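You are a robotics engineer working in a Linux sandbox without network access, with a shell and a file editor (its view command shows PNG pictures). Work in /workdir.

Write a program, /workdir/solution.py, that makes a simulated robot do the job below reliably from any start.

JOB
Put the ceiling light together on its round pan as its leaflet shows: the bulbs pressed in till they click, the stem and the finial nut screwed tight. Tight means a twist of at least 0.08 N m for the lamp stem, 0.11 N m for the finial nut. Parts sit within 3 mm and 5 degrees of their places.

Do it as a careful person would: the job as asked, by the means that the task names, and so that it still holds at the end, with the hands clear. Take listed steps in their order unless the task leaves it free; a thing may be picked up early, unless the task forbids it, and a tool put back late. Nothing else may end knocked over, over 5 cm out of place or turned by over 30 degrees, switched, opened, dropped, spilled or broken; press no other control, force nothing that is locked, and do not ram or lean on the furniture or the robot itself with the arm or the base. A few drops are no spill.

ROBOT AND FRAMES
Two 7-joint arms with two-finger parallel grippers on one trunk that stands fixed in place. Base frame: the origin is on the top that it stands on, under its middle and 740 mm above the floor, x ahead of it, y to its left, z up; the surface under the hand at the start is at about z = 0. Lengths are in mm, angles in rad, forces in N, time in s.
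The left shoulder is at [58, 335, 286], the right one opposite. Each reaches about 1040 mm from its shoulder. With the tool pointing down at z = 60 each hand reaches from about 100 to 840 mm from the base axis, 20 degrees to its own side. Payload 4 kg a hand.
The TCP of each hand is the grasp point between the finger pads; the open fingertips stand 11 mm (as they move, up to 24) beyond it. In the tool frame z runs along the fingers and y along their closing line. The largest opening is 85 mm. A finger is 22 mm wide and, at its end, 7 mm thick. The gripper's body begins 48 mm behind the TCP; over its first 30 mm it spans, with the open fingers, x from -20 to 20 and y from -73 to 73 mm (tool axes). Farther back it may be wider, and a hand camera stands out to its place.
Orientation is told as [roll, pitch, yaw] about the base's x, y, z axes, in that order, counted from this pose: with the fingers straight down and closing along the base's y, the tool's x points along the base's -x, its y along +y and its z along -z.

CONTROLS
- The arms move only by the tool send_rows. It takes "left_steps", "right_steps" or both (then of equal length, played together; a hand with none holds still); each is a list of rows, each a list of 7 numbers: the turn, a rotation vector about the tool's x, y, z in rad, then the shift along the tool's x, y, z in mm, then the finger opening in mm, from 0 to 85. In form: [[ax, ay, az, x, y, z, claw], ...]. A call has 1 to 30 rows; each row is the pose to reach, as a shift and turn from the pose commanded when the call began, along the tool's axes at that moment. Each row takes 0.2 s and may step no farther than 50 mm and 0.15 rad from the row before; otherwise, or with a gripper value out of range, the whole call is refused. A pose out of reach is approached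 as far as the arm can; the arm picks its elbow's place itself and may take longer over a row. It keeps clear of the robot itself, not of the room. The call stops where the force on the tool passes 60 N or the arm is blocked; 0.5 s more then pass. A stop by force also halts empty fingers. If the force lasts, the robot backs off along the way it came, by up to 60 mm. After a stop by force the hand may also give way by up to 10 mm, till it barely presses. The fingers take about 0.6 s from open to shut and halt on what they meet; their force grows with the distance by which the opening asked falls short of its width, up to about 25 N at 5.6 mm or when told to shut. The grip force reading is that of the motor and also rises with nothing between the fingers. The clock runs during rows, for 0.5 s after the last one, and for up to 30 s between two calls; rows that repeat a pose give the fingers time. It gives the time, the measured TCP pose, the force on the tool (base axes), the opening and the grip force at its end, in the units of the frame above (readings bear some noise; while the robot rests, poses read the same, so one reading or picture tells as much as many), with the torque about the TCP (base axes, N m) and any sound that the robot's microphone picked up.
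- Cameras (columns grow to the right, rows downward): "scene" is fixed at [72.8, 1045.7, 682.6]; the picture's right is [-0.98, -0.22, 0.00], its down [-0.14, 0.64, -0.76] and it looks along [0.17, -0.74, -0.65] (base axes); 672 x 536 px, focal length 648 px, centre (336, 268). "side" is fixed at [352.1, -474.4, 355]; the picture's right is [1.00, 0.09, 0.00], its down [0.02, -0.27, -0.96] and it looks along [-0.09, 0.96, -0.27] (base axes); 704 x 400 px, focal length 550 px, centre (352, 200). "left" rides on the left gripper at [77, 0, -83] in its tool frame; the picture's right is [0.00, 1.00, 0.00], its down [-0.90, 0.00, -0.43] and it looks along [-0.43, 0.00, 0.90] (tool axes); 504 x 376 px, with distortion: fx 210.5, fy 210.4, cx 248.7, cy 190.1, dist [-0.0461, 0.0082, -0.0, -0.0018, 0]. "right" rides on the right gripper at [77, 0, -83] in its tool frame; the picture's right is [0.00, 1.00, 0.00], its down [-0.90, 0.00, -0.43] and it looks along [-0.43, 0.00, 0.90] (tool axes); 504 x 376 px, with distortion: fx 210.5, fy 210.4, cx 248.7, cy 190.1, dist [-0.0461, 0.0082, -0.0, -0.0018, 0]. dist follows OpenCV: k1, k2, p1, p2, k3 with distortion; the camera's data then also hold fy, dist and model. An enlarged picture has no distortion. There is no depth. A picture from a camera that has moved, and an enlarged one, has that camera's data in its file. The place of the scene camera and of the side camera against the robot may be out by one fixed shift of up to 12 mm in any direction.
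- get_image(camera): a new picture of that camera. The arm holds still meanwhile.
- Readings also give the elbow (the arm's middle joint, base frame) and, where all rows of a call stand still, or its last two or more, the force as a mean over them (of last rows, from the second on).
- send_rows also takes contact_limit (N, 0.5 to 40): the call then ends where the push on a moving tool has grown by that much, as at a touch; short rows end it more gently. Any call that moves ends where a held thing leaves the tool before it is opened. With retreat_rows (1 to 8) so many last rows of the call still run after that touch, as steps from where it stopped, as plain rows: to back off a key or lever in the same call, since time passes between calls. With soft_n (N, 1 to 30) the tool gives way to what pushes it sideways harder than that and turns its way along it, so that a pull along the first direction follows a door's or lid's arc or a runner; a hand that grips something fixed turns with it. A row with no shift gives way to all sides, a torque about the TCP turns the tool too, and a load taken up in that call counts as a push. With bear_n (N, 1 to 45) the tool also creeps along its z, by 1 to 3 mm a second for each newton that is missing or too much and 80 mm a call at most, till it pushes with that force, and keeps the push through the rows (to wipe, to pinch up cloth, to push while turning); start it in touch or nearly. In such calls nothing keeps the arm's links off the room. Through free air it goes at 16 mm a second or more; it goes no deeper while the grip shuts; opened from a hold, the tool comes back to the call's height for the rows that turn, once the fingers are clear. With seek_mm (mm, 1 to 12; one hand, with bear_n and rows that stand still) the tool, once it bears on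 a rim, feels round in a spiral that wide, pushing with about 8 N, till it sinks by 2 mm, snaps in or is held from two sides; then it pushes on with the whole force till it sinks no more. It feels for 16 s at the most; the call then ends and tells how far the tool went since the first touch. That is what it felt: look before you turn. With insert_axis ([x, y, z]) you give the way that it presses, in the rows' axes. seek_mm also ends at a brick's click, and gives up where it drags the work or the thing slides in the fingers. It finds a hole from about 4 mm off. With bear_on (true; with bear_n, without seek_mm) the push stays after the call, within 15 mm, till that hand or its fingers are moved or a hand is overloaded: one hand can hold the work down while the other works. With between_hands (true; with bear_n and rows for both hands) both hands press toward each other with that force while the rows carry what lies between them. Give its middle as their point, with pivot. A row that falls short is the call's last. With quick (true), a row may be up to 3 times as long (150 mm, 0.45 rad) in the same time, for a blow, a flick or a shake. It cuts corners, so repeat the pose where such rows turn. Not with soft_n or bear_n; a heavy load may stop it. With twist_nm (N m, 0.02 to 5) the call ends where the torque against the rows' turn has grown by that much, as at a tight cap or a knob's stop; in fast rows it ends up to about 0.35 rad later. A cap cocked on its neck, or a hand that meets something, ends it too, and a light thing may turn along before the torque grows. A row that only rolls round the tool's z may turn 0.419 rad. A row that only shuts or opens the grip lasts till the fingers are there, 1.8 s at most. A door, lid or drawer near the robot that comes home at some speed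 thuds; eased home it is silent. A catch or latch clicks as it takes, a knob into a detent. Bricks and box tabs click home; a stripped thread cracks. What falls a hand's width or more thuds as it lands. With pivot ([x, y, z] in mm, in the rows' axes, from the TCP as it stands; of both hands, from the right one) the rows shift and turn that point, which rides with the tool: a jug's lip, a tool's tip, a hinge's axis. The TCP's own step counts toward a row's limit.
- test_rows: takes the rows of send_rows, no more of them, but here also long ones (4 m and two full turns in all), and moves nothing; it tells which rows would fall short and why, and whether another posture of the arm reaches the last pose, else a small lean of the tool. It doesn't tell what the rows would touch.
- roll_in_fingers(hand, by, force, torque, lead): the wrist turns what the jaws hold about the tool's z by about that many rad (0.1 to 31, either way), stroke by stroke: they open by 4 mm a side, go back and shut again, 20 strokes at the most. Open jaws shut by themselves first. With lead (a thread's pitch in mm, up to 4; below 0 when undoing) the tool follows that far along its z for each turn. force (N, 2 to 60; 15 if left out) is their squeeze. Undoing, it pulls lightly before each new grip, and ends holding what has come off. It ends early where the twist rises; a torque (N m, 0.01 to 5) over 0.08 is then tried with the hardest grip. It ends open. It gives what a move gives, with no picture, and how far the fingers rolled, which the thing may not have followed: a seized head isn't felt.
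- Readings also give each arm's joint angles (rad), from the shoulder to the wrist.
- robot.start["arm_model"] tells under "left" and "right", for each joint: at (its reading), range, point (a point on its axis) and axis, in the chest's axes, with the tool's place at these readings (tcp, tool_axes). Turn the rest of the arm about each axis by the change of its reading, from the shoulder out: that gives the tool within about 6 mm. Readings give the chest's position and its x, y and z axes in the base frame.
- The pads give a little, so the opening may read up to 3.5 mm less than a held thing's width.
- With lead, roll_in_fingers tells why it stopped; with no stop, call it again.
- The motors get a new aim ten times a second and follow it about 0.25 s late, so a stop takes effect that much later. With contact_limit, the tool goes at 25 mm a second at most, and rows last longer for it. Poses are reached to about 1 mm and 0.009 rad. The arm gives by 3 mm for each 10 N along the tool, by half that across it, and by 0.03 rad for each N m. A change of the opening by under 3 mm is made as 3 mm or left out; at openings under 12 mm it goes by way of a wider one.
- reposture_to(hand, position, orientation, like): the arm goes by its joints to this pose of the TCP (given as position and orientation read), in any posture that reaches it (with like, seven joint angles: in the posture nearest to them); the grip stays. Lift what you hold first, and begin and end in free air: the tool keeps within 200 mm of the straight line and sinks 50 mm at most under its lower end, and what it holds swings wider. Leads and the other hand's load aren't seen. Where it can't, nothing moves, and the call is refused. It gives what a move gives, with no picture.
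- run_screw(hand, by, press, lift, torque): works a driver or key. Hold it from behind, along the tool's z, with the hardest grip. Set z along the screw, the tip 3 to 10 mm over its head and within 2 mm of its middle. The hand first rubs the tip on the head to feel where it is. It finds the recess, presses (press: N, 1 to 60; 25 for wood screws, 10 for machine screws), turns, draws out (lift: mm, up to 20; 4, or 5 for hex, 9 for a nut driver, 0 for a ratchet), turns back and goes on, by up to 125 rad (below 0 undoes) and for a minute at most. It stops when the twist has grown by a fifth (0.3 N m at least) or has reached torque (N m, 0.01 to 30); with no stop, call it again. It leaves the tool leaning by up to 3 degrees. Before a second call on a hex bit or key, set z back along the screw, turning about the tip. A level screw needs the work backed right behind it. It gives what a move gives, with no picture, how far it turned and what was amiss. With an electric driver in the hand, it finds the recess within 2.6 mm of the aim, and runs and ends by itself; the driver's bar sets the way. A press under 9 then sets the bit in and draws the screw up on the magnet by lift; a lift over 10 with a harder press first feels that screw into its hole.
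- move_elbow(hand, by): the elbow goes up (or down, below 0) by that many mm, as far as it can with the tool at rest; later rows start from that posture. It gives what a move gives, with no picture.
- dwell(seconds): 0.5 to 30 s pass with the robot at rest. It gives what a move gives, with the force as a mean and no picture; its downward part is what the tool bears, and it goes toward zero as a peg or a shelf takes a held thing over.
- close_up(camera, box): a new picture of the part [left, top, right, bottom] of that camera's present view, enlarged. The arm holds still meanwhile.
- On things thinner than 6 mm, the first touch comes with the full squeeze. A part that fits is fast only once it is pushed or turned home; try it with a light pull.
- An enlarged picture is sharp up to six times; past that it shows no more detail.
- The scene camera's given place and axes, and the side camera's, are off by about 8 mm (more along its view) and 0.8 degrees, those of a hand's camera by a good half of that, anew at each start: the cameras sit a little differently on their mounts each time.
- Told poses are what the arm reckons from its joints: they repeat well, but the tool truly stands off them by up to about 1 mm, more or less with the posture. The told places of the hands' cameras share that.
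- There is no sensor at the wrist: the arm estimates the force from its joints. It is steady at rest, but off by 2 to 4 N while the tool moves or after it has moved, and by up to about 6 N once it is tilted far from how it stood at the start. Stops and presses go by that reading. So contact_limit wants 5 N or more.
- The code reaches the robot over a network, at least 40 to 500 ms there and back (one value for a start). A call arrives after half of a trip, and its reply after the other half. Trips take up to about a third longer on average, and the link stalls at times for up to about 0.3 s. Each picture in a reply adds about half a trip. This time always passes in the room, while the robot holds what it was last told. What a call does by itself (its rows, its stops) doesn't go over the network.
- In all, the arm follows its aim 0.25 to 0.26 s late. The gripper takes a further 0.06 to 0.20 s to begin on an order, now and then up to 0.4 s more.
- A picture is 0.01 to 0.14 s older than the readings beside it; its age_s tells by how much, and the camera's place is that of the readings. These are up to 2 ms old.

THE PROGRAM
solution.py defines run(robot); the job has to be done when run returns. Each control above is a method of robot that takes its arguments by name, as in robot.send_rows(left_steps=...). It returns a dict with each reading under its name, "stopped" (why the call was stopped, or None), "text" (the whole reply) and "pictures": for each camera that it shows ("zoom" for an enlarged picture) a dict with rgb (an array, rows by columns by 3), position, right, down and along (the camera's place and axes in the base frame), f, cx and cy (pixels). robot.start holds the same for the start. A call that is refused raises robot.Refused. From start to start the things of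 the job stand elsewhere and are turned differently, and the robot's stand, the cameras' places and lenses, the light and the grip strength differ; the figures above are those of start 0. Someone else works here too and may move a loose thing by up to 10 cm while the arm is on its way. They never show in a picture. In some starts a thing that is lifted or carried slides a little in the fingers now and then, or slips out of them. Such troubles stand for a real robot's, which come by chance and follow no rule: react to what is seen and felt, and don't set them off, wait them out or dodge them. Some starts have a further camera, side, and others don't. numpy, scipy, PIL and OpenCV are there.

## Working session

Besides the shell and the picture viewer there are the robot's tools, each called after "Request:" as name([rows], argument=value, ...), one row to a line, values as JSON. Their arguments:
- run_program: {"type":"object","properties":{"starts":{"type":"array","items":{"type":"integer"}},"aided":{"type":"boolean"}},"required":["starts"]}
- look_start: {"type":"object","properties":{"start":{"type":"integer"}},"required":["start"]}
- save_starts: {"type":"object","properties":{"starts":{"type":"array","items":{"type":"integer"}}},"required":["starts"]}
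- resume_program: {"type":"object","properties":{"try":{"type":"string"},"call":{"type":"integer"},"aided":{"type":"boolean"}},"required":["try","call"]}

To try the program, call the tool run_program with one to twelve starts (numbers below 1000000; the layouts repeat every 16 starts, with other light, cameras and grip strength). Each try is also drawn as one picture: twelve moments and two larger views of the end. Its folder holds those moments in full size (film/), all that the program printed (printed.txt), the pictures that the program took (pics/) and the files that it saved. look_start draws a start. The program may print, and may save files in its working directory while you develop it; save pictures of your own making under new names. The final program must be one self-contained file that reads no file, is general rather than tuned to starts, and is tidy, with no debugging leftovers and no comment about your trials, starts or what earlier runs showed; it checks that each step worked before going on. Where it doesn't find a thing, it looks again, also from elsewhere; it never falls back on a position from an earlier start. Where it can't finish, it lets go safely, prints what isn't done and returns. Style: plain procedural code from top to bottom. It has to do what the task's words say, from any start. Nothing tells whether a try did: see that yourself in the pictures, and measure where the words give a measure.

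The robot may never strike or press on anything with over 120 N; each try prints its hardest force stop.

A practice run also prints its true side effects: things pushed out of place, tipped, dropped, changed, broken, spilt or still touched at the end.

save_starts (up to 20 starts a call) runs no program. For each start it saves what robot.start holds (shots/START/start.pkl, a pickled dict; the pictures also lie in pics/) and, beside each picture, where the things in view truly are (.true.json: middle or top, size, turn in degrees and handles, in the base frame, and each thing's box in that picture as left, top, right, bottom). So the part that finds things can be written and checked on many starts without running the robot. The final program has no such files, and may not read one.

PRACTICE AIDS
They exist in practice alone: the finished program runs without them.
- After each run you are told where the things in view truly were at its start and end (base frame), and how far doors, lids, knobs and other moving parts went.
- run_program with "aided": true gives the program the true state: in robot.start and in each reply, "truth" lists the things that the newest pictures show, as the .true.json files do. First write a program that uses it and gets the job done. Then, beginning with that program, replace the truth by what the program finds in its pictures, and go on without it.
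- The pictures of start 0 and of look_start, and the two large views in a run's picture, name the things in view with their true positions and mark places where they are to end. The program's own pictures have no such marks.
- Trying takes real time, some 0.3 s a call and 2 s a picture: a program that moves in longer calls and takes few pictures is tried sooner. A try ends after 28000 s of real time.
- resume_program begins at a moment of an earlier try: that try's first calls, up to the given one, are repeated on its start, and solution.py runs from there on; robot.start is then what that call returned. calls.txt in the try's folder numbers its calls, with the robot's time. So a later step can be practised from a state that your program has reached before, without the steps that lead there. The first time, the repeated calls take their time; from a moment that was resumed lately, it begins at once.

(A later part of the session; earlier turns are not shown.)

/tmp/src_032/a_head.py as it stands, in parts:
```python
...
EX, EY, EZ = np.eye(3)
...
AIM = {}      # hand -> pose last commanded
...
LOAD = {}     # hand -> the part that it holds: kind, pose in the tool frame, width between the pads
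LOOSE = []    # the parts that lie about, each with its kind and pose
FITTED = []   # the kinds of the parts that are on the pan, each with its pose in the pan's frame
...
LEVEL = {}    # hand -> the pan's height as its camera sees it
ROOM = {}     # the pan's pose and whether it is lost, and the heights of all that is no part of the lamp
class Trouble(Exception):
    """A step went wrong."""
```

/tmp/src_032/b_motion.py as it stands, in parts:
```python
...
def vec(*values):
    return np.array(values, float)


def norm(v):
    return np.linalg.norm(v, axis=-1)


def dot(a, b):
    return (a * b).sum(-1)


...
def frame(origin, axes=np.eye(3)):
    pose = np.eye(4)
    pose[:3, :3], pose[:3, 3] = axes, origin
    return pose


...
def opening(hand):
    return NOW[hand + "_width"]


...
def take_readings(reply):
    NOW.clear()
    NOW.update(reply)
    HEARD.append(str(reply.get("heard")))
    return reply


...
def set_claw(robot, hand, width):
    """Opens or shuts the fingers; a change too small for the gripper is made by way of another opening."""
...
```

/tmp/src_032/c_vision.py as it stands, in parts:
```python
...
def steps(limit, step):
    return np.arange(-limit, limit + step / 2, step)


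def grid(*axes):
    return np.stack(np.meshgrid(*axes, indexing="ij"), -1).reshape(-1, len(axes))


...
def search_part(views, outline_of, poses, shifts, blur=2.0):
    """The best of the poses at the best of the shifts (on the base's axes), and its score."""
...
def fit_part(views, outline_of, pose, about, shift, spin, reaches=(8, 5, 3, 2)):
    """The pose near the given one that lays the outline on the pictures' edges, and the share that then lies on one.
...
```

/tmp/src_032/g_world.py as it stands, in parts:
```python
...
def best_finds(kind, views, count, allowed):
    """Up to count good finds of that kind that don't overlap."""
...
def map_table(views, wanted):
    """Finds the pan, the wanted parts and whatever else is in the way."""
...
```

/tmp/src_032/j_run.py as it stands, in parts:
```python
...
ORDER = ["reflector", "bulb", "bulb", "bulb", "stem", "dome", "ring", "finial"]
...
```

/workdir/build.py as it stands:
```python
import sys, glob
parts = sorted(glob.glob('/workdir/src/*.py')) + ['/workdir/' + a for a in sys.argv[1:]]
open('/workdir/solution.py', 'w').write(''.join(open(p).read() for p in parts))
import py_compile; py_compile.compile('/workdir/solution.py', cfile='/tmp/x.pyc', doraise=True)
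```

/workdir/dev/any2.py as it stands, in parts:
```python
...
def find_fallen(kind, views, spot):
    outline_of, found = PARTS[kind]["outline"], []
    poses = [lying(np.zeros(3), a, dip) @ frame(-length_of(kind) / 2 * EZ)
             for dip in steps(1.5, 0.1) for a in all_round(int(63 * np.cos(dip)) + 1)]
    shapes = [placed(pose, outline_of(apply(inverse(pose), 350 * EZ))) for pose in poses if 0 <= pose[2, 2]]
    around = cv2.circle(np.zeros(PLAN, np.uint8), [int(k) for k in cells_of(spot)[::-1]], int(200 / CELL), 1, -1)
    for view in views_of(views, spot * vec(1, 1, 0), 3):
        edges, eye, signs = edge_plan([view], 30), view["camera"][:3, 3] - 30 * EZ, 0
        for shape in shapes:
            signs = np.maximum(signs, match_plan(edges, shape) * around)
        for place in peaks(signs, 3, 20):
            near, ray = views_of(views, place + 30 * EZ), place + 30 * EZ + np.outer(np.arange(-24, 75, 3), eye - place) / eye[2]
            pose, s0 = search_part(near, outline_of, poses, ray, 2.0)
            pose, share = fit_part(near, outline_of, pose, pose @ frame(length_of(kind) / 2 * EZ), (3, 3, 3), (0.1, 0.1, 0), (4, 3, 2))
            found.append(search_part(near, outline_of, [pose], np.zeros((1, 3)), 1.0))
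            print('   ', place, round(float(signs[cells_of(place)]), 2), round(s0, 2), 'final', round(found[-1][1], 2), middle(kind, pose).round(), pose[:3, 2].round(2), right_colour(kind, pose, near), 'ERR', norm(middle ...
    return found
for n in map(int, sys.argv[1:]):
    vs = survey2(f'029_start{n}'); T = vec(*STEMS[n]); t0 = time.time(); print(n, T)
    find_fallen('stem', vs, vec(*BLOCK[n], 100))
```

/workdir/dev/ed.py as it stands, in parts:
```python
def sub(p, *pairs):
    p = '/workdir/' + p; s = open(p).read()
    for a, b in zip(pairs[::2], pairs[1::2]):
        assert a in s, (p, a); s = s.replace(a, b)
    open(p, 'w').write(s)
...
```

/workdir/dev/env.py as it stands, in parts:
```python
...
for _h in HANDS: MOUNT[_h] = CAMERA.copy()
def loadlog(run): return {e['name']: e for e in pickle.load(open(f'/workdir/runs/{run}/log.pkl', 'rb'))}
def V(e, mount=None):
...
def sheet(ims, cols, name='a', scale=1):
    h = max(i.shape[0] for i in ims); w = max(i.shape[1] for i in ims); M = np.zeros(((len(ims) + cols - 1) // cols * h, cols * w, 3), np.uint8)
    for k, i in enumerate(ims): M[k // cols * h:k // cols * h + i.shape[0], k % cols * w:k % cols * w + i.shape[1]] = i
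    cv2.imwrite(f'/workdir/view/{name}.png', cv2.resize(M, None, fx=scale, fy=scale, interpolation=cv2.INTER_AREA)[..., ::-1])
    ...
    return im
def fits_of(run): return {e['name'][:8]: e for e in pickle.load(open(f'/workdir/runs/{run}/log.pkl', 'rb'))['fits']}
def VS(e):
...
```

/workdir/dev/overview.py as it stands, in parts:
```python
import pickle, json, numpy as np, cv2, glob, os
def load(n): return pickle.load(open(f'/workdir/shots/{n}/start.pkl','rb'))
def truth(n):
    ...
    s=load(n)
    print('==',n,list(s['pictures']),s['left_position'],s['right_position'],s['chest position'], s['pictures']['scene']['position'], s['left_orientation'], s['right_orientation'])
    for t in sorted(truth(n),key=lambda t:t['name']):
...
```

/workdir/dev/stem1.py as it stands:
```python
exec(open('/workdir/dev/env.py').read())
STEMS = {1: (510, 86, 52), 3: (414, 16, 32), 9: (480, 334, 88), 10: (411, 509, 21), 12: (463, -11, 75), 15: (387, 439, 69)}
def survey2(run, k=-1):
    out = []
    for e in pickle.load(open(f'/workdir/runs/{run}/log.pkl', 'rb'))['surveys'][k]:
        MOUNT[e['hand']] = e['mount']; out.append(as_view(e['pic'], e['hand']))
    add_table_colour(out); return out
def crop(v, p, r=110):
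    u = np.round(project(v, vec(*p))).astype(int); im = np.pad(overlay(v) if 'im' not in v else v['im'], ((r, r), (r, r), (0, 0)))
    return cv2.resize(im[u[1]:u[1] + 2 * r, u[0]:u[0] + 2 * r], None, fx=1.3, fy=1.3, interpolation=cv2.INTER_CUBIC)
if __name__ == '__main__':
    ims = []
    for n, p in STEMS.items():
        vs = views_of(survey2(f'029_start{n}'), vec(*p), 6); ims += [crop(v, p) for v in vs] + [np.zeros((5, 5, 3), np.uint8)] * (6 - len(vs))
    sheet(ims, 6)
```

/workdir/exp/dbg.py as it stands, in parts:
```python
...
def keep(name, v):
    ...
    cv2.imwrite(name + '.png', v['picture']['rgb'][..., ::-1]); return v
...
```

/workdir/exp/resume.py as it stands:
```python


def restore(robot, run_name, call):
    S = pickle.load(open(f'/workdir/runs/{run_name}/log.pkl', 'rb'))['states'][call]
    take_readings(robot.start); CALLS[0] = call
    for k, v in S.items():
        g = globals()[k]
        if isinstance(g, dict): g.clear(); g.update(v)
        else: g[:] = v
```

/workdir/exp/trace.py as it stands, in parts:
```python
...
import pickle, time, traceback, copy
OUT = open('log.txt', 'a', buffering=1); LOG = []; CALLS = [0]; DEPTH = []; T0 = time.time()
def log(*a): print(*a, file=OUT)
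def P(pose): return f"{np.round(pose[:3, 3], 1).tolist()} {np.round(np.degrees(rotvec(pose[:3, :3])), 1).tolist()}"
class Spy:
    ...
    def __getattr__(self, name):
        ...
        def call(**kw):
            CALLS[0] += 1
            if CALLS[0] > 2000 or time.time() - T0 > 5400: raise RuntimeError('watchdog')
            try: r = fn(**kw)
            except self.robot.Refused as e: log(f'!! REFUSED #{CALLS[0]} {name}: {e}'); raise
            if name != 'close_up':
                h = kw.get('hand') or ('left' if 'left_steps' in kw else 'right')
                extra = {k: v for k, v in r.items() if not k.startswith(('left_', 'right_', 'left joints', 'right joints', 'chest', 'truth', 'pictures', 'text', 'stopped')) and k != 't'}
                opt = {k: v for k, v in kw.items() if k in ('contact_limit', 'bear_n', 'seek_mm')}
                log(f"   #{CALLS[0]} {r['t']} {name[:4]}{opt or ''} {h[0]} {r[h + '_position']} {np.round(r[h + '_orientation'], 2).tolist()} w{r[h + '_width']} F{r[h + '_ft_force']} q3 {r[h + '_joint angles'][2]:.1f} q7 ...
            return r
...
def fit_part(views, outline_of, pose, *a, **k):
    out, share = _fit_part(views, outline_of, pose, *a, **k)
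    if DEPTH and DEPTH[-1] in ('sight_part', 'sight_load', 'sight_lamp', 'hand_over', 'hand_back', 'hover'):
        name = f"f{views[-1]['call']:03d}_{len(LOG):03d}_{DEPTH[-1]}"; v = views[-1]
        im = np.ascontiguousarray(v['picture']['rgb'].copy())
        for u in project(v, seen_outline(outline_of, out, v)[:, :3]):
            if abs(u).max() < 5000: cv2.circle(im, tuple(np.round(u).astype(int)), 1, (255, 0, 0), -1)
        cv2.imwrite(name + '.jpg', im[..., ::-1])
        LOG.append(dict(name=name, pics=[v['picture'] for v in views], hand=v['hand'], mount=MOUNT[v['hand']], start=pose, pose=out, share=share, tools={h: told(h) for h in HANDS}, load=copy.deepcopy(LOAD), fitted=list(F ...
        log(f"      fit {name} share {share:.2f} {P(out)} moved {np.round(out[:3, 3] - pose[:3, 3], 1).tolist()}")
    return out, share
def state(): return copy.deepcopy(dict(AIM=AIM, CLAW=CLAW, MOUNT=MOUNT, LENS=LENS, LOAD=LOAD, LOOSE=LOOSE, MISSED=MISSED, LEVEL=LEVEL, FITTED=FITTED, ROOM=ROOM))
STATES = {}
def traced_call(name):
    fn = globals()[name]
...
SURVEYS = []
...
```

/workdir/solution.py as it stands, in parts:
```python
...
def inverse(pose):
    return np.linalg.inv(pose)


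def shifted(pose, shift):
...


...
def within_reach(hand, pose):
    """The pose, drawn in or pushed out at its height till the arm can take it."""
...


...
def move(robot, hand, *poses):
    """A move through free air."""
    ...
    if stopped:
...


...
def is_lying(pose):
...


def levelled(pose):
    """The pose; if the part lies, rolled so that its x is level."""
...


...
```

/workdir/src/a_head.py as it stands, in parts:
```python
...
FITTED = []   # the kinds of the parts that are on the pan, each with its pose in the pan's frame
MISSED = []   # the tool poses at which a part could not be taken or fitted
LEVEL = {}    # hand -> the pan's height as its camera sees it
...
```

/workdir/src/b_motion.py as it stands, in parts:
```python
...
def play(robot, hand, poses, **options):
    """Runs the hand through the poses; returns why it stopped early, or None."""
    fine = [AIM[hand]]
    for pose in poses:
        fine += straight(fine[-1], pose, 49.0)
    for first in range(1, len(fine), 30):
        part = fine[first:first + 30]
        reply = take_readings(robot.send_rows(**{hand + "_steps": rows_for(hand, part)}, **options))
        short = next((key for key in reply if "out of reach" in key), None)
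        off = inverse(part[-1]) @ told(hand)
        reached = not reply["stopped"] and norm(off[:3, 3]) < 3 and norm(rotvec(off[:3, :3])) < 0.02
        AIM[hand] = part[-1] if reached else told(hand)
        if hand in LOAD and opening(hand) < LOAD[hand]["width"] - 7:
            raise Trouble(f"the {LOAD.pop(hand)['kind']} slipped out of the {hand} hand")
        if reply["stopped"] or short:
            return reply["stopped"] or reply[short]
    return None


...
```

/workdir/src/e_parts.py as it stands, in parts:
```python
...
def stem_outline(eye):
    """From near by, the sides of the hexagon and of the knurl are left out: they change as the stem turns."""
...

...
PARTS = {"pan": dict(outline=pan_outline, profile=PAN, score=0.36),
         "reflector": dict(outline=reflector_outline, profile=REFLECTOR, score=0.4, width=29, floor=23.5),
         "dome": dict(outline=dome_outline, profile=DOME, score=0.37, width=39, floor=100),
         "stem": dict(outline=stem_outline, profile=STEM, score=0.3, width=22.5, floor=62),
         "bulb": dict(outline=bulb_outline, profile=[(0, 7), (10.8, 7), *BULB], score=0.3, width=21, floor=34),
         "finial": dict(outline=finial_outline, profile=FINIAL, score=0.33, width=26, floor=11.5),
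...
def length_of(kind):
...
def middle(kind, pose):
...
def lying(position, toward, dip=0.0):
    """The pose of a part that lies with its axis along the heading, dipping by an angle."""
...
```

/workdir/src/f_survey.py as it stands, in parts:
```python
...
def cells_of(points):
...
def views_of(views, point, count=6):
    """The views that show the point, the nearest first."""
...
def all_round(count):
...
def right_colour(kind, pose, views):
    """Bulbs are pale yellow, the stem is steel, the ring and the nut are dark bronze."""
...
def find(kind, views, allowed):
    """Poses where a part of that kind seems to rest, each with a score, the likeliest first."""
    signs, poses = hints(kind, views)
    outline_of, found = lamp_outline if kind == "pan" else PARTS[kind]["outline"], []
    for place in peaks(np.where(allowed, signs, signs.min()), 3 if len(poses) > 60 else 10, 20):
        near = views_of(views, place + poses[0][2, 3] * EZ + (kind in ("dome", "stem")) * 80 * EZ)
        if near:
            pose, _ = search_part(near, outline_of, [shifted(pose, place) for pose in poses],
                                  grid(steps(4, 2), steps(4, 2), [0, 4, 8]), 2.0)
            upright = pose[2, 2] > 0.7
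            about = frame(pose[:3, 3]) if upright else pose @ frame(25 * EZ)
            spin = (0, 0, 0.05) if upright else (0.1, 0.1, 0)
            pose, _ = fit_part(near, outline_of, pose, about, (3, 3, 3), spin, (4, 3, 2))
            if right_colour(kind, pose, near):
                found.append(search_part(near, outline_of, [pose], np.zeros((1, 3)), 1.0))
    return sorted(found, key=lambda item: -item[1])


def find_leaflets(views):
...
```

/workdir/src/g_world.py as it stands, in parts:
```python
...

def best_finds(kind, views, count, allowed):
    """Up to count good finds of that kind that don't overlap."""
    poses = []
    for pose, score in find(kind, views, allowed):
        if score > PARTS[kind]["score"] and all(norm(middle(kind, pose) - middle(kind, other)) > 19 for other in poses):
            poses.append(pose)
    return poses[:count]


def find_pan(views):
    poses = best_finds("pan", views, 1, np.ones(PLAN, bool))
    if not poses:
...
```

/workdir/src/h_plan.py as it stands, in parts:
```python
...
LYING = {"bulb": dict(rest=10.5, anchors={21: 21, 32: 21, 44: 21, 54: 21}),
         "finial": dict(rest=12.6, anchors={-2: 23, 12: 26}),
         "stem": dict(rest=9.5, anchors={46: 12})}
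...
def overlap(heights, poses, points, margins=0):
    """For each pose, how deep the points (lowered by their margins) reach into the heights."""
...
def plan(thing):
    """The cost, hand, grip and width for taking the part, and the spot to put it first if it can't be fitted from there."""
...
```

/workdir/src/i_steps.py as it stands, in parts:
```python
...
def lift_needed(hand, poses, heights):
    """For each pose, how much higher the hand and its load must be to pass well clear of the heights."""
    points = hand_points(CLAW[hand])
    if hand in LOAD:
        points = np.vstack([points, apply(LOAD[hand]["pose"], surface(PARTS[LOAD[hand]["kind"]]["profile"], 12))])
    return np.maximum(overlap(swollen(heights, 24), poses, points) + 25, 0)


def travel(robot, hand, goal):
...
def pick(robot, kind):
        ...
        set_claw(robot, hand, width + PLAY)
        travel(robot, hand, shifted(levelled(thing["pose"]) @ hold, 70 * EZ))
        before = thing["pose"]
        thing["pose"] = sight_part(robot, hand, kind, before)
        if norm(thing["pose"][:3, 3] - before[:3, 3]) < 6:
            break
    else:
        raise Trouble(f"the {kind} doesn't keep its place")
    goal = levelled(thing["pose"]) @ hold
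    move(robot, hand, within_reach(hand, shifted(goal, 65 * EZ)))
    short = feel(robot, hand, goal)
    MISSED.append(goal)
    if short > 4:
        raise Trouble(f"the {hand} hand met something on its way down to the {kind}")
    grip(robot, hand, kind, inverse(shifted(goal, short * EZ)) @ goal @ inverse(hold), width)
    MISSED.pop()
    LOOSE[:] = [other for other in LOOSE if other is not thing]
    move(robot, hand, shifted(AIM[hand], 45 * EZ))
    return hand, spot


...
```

```bash
cd /workdir && cat > dev/any5.py <<'E'
exec(open('/workdir/dev/stem1.py').read().split("if __name__")[0])
BLOCK = {1: (464, 70), 3: (473, 1), 9: (471, 338), 10: (468, 477), 12: (478, -30), 15: (396, 429)}
ims = []
for n in STEMS:
    views = survey2(f'029_start{n}'); true = pickle.load(open(f'/tmp/stempose{n}.pkl', 'rb')); spot = vec(*BLOCK[n], 0)
    out = []
    for near in (views_of(views, spot + 30 * EZ), views_of(views, spot + 30 * EZ, 12), views_of(views, middle('stem', true))):
        out.append([len(near)] + [round(float(search_part(near, lambda eye: stem_outline(eye)[::3], [true], np.zeros((1, 3)), b)[1]), 2) for b in (1, 2, 2.5)])
    print(n, true[:3, 3].round(), true[:3, 2].round(2), out)
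    if os.path.exists(f'/tmp/rough{n}.pkl'):
        R = pickle.load(open(f'/tmp/rough{n}.pkl', 'rb')); R.sort(key=lambda i: -i[1])
        print('     ', [(k, round(float(s), 2), int(norm(middle('stem', p) - middle('stem', true)))) for k, (p, s) in enumerate(R) if dot(p[:3, 2], true[:3, 2]) > 0.99])
    near = views_of(views, middle('stem', true))
    ims += [crop(v, middle('stem', true), 75) for v in near] + [np.zeros((5, 5, 3), np.uint8)] * (6 - len(near))
sheet(ims, 6)
E
python3 dev/any5.py
```

```text
1 [457.  67.  26.] [0.85 0.29 0.44] [[5, 0.5, 0.47, 0.51], [5, 0.5, 0.47, 0.51], [4, 0.49, 0.46, 0.5]]
      [(11, 0.35, 4), (12, 0.35, 5), (27, 0.33, 6), (66, 0.31, 1)]
3 [473.  -6.  36.] [-0.93  0.35 -0.07] [[4, 0.5, 0.49, 0.53], [4, 0.5, 0.49, 0.53], [5, 0.52, 0.49, 0.53]]
      [(0, 0.47, 2), (3, 0.41, 5), (8, 0.39, 6), (16, 0.37, 6)]
9 [481. 333.  27.] [-0. -0.  1.] [[4, 0.53, 0.45, 0.47], [4, 0.53, 0.45, 0.47], [4, 0.53, 0.45, 0.47]]
      [(89, 0.3, 3), (132, 0.29, 42), (140, 0.28, 4), (176, 0.27, 6)]
10 [459. 472.  37.] [-0.76  0.6  -0.27] [[4, 0.53, 0.49, 0.54], [4, 0.53, 0.49, 0.54], [5, 0.51, 0.48, 0.53]]
      [(0, 0.49, 1), (1, 0.44, 5), (5, 0.42, 6), (10, 0.4, 2)]
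12 [480. -34.  20.] [-0.27  0.34  0.9 ] [[5, 0.43, 0.37, 0.39], [5, 0.43, 0.37, 0.39], [4, 0.45, 0.38, 0.39]]
      [(75, 0.33, 2), (267, 0.25, 4), (379, 0.21, 3), (381, 0.21, 3)]
15 [397. 428.   9.] [-0.16  0.18  0.97] [[6, 0.45, 0.39, 0.41], [9, 0.44, 0.39, 0.41], [6, 0.44, 0.39, 0.41]]
      [(91, 0.29, 4), (98, 0.29, 4), (120, 0.28, 2), (481, 0.18, 9)]
```

View /workdir/view/a.png

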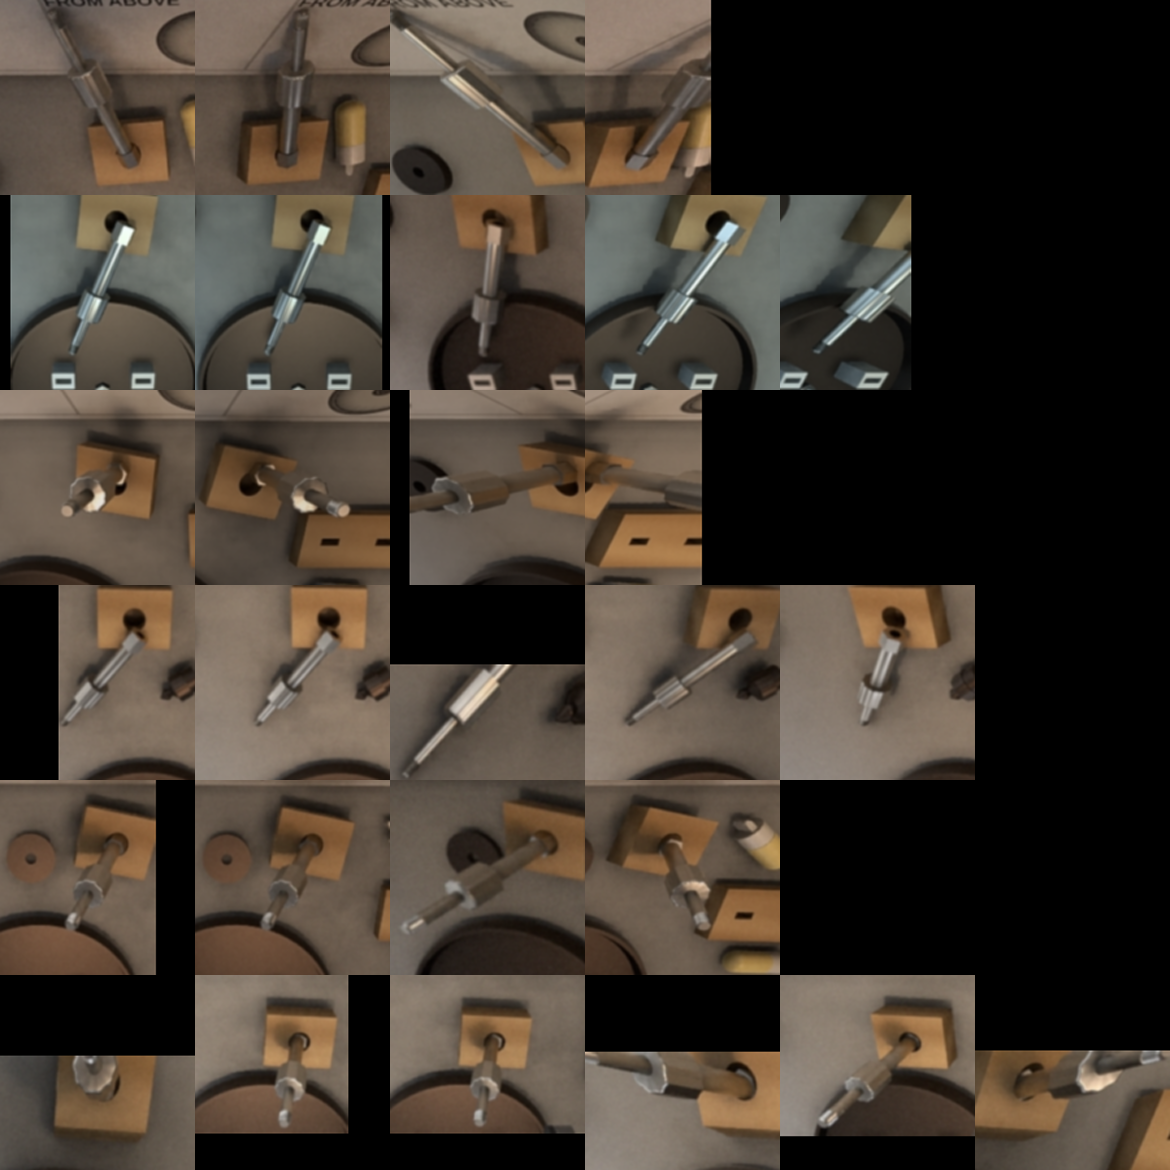

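```bash
cd /workdir && cp -r src /tmp/src_037 && cat dev/ed.py && python3 - <<'E'
exec(open('/workdir/dev/ed.py').read())
sub('a_head', '''MISSED = []   # the tool''', '''LAST = {}     # kind -> the place on the table over which such a part was last held
MISSED = []   # the tool''')
sub('b_motion', '''        if hand in LOAD and opening(hand) < LOAD[hand]["width"] - 7:
            raise Trouble(f"the {LOAD.pop(hand)['kind']} slipped out of the {hand} hand")
''', '''        if hand in LOAD:
            LAST[LOAD[hand]["kind"]] = AIM[hand][:3, 3] * vec(1, 1, 0)
            if opening(hand) < LOAD[hand]["width"] - 7:
                raise Trouble(f"the {LOAD.pop(hand)['kind']} slipped out of the {hand} hand")
''')
sub('f_survey', '''    """Poses where a part of that kind seems to rest, each with a score, the likeliest first."""''', '''    """Poses where a part of that kind seems to rest, each with a score."""''')
sub('f_survey', '''    return sorted(found, key=lambda item: -item[1])

''', '''    return found


def find_fallen(kind, views, allowed):
    """The same for a part that has fallen where it was last held, and may lean on something in any attitude."""
    outline_of, half, found = PARTS[kind]["outline"], length_of(kind) / 2, []
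    around, box = views_of(views, LAST[kind] + 30 * EZ), grid(steps(100, 4), steps(100, 4), steps(96, 8))
    for dip in steps(1.5, 0.125):
        centre = LAST[kind] + (19 + half * abs(np.sin(dip))) * EZ
        for a in all_round(int(50 * np.cos(dip)) + 1):
            pose = lying(centre, a, dip) @ frame(-half * EZ)
            shifts = box @ pose[:3, :3].T
            shifts = shifts[(abs(shifts[:, 2]) < 16) & (norm(shifts) < 100)]
            pose, _ = search_part(around, lambda eye: outline_of(eye)[::3], [pose], shifts, 2.5)
            near = views_of(views, middle(kind, pose))
            if len(near) > 2 and allowed[cells_of(middle(kind, pose))]:
                pose, _ = fit_part(near, outline_of, pose, pose @ frame(half * EZ), (3, 3, 5), (0.1, 0.1, 0), (6, 4, 3, 2))
                if right_colour(kind, pose, near):
                    found.append((pose, search_part(near, outline_of, [pose], np.zeros((1, 3)), 1.0)[1] - 0.08))
    return found

''')
sub('g_world', '''def best_finds(kind, views, count, allowed):
    """Up to count good finds of that kind that don't overlap."""
    poses = []
    for pose, score in find(kind, views, allowed):
        if score > PARTS[kind]["score"] and all(norm(middle(kind, pose) - middle(kind, other)) > 19 for other in poses):
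            poses.append(pose)
    return poses[:count]
''', '''def best_finds(kind, views, count, allowed):
    """Up to count good finds of that kind that don't overlap."""
    poses = []
    for finder in [find] + [find_fallen] * (kind in LAST and kind in LYING):
        for pose, score in sorted(finder(kind, views, allowed), key=lambda item: -item[1]):
            if score > PARTS[kind]["score"] and all(norm(middle(kind, pose) - middle(kind, other)) > 19 for other in poses):
                poses.append(pose)
        if len(poses) >= count:
            break
    return poses[:count]
''')
E
cat > dev/any6.py <<'E'
exec(open('/workdir/dev/stem1.py').read().split("if __name__")[0])
import time
BLOCK = {1: (464, 70), 3: (473, 1), 9: (471, 338), 10: (468, 477), 12: (478, -30), 15: (396, 429)}
for _n in ('find', 'find_fallen'):
    def w(kind, *a, fn=globals()[_n], name=_n):
        out = fn(kind, *a)
        if kind == 'stem':
            S = sorted(out, key=lambda i: -i[1])
            print('  ', name, [(round(float(s), 2), int(norm(middle(kind, p) - T)), round(float(dot(p[:3, 2], true[:3, 2])), 3)) for p, s in S[:3]], 'best false', [round(float(s), 2) for p, s in S if norm(middle(kind, p) - T) > 25][:1], round(time.time() - t0), flush=True)
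        return out
    globals()[_n] = w
for n in map(int, sys.argv[1:]):
    vs = survey2(f'029_start{n}'); T = vec(*STEMS[n]); t0 = time.time(); print(n, T); true = pickle.load(open(f'/tmp/stempose{n}.pkl', 'rb'))
    LAST['stem'] = vec(*BLOCK[n], 0); ROOM.clear()
    map_table(vs, ORDER)
    pickle.dump((LOOSE, ROOM), open(f'/tmp/map029_{n}.pkl', 'wb'))
    for t in LOOSE:
        if t['kind'] == 'stem': o = plan(t); print('   plan', round(o[0], 2), o[1], o[3], None if o[4] is None else o[4][:3, 3].round(), flush=True)
E
nohup python3 dev/any6.py 1 3 9 > /tmp/a1.txt 2>&1 &
nohup python3 dev/any6.py 12 15 10 > /tmp/a2.txt 2>&1 &
sleep 1; echo started
```

```text
def sub(p, *pairs):
    p = '/workdir/' + p; s = open(p).read()
    for a, b in zip(pairs[::2], pairs[1::2]):
        assert a in s, (p, a); s = s.replace(a, b)
    open(p, 'w').write(s)
def between(p, a, b, new):
    p = '/workdir/' + p; s = open(p).read(); i = s.index(a); j = s.index(b, i) if b else len(s)
    open(p, 'w').write(s[:i] + new + s[j:])
startedTraceback (most recent call last):
  File "<stdin>", line 2, in <module>
  File "<string>", line 2, in sub
FileNotFoundError: [Errno 2] No such file or directory: '/workdir/a_head'
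```

```bash
cd /workdir && pkill -f any6.py; python3 - <<'E'
exec(open('/workdir/dev/ed.py').read())
sub('src/a_head.py', '''MISSED = []   # the tool''', '''LAST = {}     # kind -> the place on the table over which such a part was last held
MISSED = []   # the tool''')
sub('src/b_motion.py', '''        if hand in LOAD and opening(hand) < LOAD[hand]["width"] - 7:
            raise Trouble(f"the {LOAD.pop(hand)['kind']} slipped out of the {hand} hand")
''', '''        if hand in LOAD:
            LAST[LOAD[hand]["kind"]] = AIM[hand][:3, 3] * vec(1, 1, 0)
            if opening(hand) < LOAD[hand]["width"] - 7:
                raise Trouble(f"the {LOAD.pop(hand)['kind']} slipped out of the {hand} hand")
''')
sub('src/f_survey.py', '''    """Poses where a part of that kind seems to rest, each with a score, the likeliest first."""''', '''    """Poses where a part of that kind seems to rest, each with a score."""''')
sub('src/f_survey.py', '''    return sorted(found, key=lambda item: -item[1])

''', '''    return found


def find_fallen(kind, views, allowed):
    """The same for a part that has fallen where it was last held, and may lean on something in any attitude."""
    outline_of, half, found = PARTS[kind]["outline"], length_of(kind) / 2, []
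    around, box = views_of(views, LAST[kind] + 30 * EZ), grid(steps(100, 4), steps(100, 4), steps(96, 8))
    for dip in steps(1.5, 0.125):
        centre = LAST[kind] + (19 + half * abs(np.sin(dip))) * EZ
        for a in all_round(int(50 * np.cos(dip)) + 1):
            pose = lying(centre, a, dip) @ frame(-half * EZ)
            shifts = box @ pose[:3, :3].T
            shifts = shifts[(abs(shifts[:, 2]) < 16) & (norm(shifts) < 100)]
            pose, _ = search_part(around, lambda eye: outline_of(eye)[::3], [pose], shifts, 2.5)
            near = views_of(views, middle(kind, pose))
            if len(near) > 2 and allowed[cells_of(middle(kind, pose))]:
                pose, _ = fit_part(near, outline_of, pose, pose @ frame(half * EZ), (3, 3, 5), (0.1, 0.1, 0), (6, 4, 3, 2))
                if right_colour(kind, pose, near):
                    found.append((pose, search_part(near, outline_of, [pose], np.zeros((1, 3)), 1.0)[1] - 0.08))
    return found

''')
sub('src/g_world.py', '''    poses = []
    for pose, score in find(kind, views, allowed):
        if score > PARTS[kind]["score"] and all(norm(middle(kind, pose) - middle(kind, other)) > 19 for other in poses):
            poses.append(pose)
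    return poses[:count]
''', '''    poses = []
    for finder in [find] + [find_fallen] * (kind in LAST and kind in LYING):
        for pose, score in sorted(finder(kind, views, allowed), key=lambda item: -item[1]):
            if score > PARTS[kind]["score"] and all(norm(middle(kind, pose) - middle(kind, other)) > 19 for other in poses):
                poses.append(pose)
        if len(poses) >= count:
            break
    return poses[:count]
''')
E
nohup python3 dev/any6.py 1 3 9 > /tmp/a1.txt 2>&1 &
nohup python3 dev/any6.py 12 15 10 > /tmp/a2.txt 2>&1 &
sleep 575; cat /tmp/a1.txt /tmp/a2.txt
```

```text
1 [510.  86.  52.]
   find [(0.19, 834, 0.439), (0.12, 851, 0.439), (0.08, 911, 0.439)] best false [0.19] 11
   find_fallen [(0.37, 1, 1.0), (0.28, 4, 0.998), (0.26, 1, 0.992)] best false [0.23] 316
   plan 0.12 left 12 None
3 [414.  16.  32.]
   find [(0.22, 911, -0.069), (0.21, 464, -0.069), (0.18, 854, -0.069)] best false [0.22] 14
12 [463. -11.  75.]
   find [(0.27, 879, 0.901), (0.18, 827, 0.901), (0.15, 884, 0.901)] best false [0.27] 12
   find_fallen [(0.38, 1, 1.0), (0.38, 1, 1.0), (0.38, 1, 1.0)] best false [0.31] 323
   plan 0.01 right 22.5 None
15 [387. 439.  69.]
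   find [(0.27, 5, 0.971), (0.2, 122, 0.971), (0.14, 429, 0.971)] best false [0.2] 13
```

```bash
cd /workdir && python3 - <<'E'
exec(open('/workdir/dev/ed.py').read())
sub('src/i_steps.py', '''    goal = levelled(thing["pose"]) @ hold
    move(robot, hand, within_reach(hand, shifted(goal, 65 * EZ)))
''', '''    goal, up = levelled(thing["pose"]) @ hold, EZ if is_lying(thing["pose"]) else thing["pose"][:3, 2]
    move(robot, hand, within_reach(hand, shifted(goal, 65 * up)))
''', '''inverse(shifted(goal, short * EZ)) @ goal @ inverse(hold), width)
''', '''inverse(shifted(goal, short * up)) @ goal @ inverse(hold), width)
''', '''    move(robot, hand, shifted(AIM[hand], 45 * EZ))
    return hand, spot''', '''    move(robot, hand, shifted(AIM[hand], 45 * up))
    return hand, spot''')
E
sed -n '/^def run(robot):\n    try/,$p' runs/029_start1/solution.py; tail -45 runs/029_start1/solution.py; sleep 300; cat /tmp/a1.txt /tmp/a2.txt
```

```text
def traced_call(name):
    fn = globals()[name]
    def call(*a, **k):
        words = [x for x in a if isinstance(x, str)]
        if name in ('pick', 'hand_over', 'fit_load', 'put_down', 'take_stock', 'hand_back'): log(f"== {name} {words} after call {CALLS[0]}"); STATES[CALLS[0]] = state()
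        DEPTH.append(name); t0 = time.process_time()
        try: out = fn(*a, **k)
        except Trouble as e:
            if not getattr(e, 'told', 0): log(f"!! TROUBLE in {name}: {e}"); e.told = 1
            raise
        finally: DEPTH.pop()
        if name == 'plan': log(f"   plan {a[0]['kind']} {P(a[0]['pose'])}: cost {out[0]:.2f} {out[1]} width {out[3]} spot {None if out[4] is None else np.round(out[4][:2, 3])}")
        if name == 'measure_mount': log('   mount', words, out, P(inverse(CAMERA) @ MOUNT.get(a[0], CAMERA)))
        if name == 'map_table': log('   MAP pan', P(ROOM['pan']), *[f"\n      {t['kind']} {np.round(middle(*t.values()), 1).tolist()}" for t in LOOSE])
        if name == 'sight_load': log('      rel', P(LOAD[a[1]]['pose']))
        if name == 'survey':
            SURVEYS.append([dict(pic=v['picture'], hand=v['hand'], mount=MOUNT[v['hand']]) for v in out])
        return out
    globals()[name] = call
SURVEYS = []
TIME_LIMIT = 2800
_lower = lower
def lower(robot, hand, *a):
    out = _lower(robot, hand, *a); log(f"   high {LOAD[hand]['kind']} {out:.1f}")
    return out
for _n in ('pick', 'hand_over', 'fit_load', 'put_down', 'plan', 'measure_mount', 'map_table', 'sight_part', 'sight_load', 'sight_lamp', 'set_on_lamp', 'survey', 'take_stock', 'find_pan', 'hover', 'hand_back', 'check_seated', 'screw_tight'):
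    if _n in globals(): traced_call(_n)
_run = run
def run(robot):
    try: _run(Spy(robot))
    except Exception: log(traceback.format_exc()); print('CRASH', traceback.format_exc()[-300:])
    finally: pickle.dump(dict(fits=LOG, states=STATES, surveys=SURVEYS), open('log.pkl', 'wb'))


def _run(robot):
    begin(robot); take_stock(robot, 0)
    rng = np.random.default_rng(int(abs(ROOM["pan"][1, 3]) * 10))
    for kind in ("reflector", "ring", "stem"):
        try:
            hand, spot = pick(robot, kind)
            move(robot, hand, shifted(AIM[hand], vec(*rng.normal(0, 5, 2), rng.uniform(5, 45))))
            LOAD.clear(); set_claw(robot, hand, 60); let_go(robot, hand, 80 * EZ)
        except Trouble as t: log('!!', t)
    try: take_stock(robot, 1)
    except Trouble as t: log('!!', t)
1 [510.  86.  52.]
   find [(0.19, 834, 0.439), (0.12, 851, 0.439), (0.08, 911, 0.439)] best false [0.19] 11
   find_fallen [(0.37, 1, 1.0), (0.28, 4, 0.998), (0.26, 1, 0.992)] best false [0.23] 316
   plan 0.12 left 12 None
3 [414.  16.  32.]
   find [(0.22, 911, -0.069), (0.21, 464, -0.069), (0.18, 854, -0.069)] best false [0.22] 14
   find_fallen [(0.45, 0, 1.0), (0.45, 0, 1.0), (0.42, 1, 0.999)] best false [0.29] 326
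   plan 0.02 left 12 None
9 [480. 334.  88.]
   find [(0.16, 454, 1.0), (0.16, 686, 1.0), (0.16, 406, 1.0)] best false [0.16] 14
12 [463. -11.  75.]
   find [(0.27, 879, 0.901), (0.18, 827, 0.901), (0.15, 884, 0.901)] best false [0.27] 12
   find_fallen [(0.38, 1, 1.0), (0.38, 1, 1.0), (0.38, 1, 1.0)] best false [0.31] 323
   plan 0.01 right 22.5 None
15 [387. 439.  69.]
   find [(0.27, 5, 0.971), (0.2, 122, 0.971), (0.14, 429, 0.971)] best false [0.2] 13
   find_fallen [(0.35, 0, 1.0), (0.35, 0, 1.0), (0.34, 1, 1.0)] best false [0.24] 386
   plan 0.1 left 22.5 None
10 [411. 509.  21.]
   find [(0.15, 524, -0.267), (0.13, 479, -0.267), (0.11, 317, -0.267)] best false [0.15] 12
```

```bash
cd /workdir && cat /tmp/a1.txt /tmp/a2.txt | grep -A3 "^9\|^10"; python3 - <<'E'
exec(open('/workdir/dev/ed.py').read())
sub('exp/trace.py', "LOG = []; CALLS", "STREAM = open('log.pks', 'wb'); NFIT = [0]; CALLS",
 "def log(*a): print(*a, file=OUT)", "def log(*a): print(*a, file=OUT)\ndef keep(*a): pickle.dump(a, STREAM); STREAM.flush()",
 "{len(LOG):03d}", "{NFIT[0]:03d}", "        LOG.append(dict(name=name", "        NFIT[0] += 1; keep('fits', dict(name=name",
 "STATES = {}\n", "", "STATES[CALLS[0]] = state()", "keep('states', CALLS[0], state())", "SURVEYS.append([dict(", "keep('surveys', [dict(", "SURVEYS = []\n", "",
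 "MISSED=MISSED, LEVEL", "MISSED=MISSED, LAST=LAST, LEVEL",
 "    finally: pickle.dump(dict(fits=LOG, states=STATES, surveys=SURVEYS), open('log.pkl', 'wb'))", "    finally: import resource; log('maxrss', resource.getrusage(resource.RUSAGE_SELF).ru_maxrss >> 10, 'cpu', round(time.process_time()), 'real', round(time.time() - T0))")
sub('dev/env.py', "def loadlog(run)", '''def pk(run):
    p = f'/workdir/runs/{run}/log.pk'
    if os.path.exists(p + 'l'): return pickle.load(open(p + 'l', 'rb'))
    out, f = dict(fits=[], states={}, surveys=[]), open(p + 's', 'rb')
    while True:
        try: r = pickle.load(f)
        except Exception: return out
        if r[0] == 'states': out['states'][r[1]] = r[2]
        else: out[r[0]].append(r[1])
def loadlog(run)''', "pickle.load(open(f'/workdir/runs/{run}/log.pkl', 'rb'))['fits']", "pk(run)['fits']")
sub('dev/stem1.py', "pickle.load(open(f'/workdir/runs/{run}/log.pkl', 'rb'))", "pk(run)")
open('exp/resume.py', 'w').write('''

def restore(robot, run_name, call):
    f = open(f'/workdir/runs/{run_name}/log.pks', 'rb')
    while True:
        r = pickle.load(f)
        if r[:2] == ('states', call): break
    take_readings(robot.start); CALLS[0] = call
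    for k, v in r[2].items():
        g = globals()[k]
        if isinstance(g, dict): g.clear(); g.update(v)
        else: g[:] = v
''')
import pickle, numpy as np
for n in (1, 3, 10, 12, 7):
    s = pickle.load(open(f'shots/{n}/start.pkl', 'rb')); print(n, s['left_position'], s['pictures']['scene']['position'], s['pictures']['scene']['f'])
E
```

```text
9 [480. 334.  88.]
   find [(0.16, 454, 1.0), (0.16, 686, 1.0), (0.16, 406, 1.0)] best false [0.16] 14
12 [463. -11.  75.]
   find [(0.27, 879, 0.901), (0.18, 827, 0.901), (0.15, 884, 0.901)] best false [0.27] 12
--
10 [411. 509.  21.]
   find [(0.15, 524, -0.267), (0.13, 479, -0.267), (0.11, 317, -0.267)] best false [0.15] 12
1 [446.4, 501.0, 290.0] [113.2 667.3 843.6] 656.5
3 [415.8, 196.3, 275.3] [253.3 746.8 609.1] 708.9
10 [457.8, 608.1, 255.2] [ -3.7 960.5 855.6] 450.2
12 [467.6, 276.9, 296.8] [  497.8 -1125.9  1316.5] 736.3
7 [456.4, 598.6, 289.4] [-310.4 -497.2 1178.8] 736.3
```

```bash
cd /workdir && cat > exp/e2.py <<'E'

DROPS = {(446.4, 501.0): (4, -3, 30), (415.8, 196.3): (-60, 140, 120), (457.8, 608.1): (6, 5, 12), (467.6, 276.9): (-3, 6, 40)}
_begin = begin
def begin(robot):
    _begin(robot)
    shift = next((v for k, v in DROPS.items() if norm(vec(*k) - robot.start['left_position'][:2]) < 0.3), None)
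    if shift is None: return
    log('FORCED', shift)
    ORDER[:] = ["stem", "bulb", "reflector", "dome", "ring", "finial", "bulb", "bulb"]
    dropped, plain = set(), pick
    def dropping(robot, kind):
        if len(FITTED) == 2: raise RuntimeError('enough')
        hand, spot = plain(robot, kind)
        if kind in dropped: return hand, spot
        dropped.add(kind)
        move(robot, hand, shifted(AIM[hand], shift[2] * EZ), shifted(AIM[hand], vec(*shift)))
        LOAD.clear(); set_claw(robot, hand, 60); log('!! FORCED DROP', kind, AIM[hand][:3, 3])
        raise Trouble('forced')
    globals()['pick'] = dropping
E
python3 build.py exp/trace.py exp/e2.py; sleep 100; cat /tmp/a1.txt /tmp/a2.txt | grep -A3 "^9\|^10"; pgrep -f any6
```

```text
9 [480. 334.  88.]
   find [(0.16, 454, 1.0), (0.16, 686, 1.0), (0.16, 406, 1.0)] best false [0.16] 14
   find_fallen [(0.43, 1, 1.0), (0.42, 1, 1.0), (0.41, 1, 1.0)] best false [0.25] 326
   plan 0.0 left 22.5 None
--
10 [411. 509.  21.]
   find [(0.15, 524, -0.267), (0.13, 479, -0.267), (0.11, 317, -0.267)] best false [0.15] 12
   find_fallen [(0.41, 1, 1.0), (0.41, 1, 0.999), (0.39, 2, 0.998)] best false [0.3] 303
27918
```

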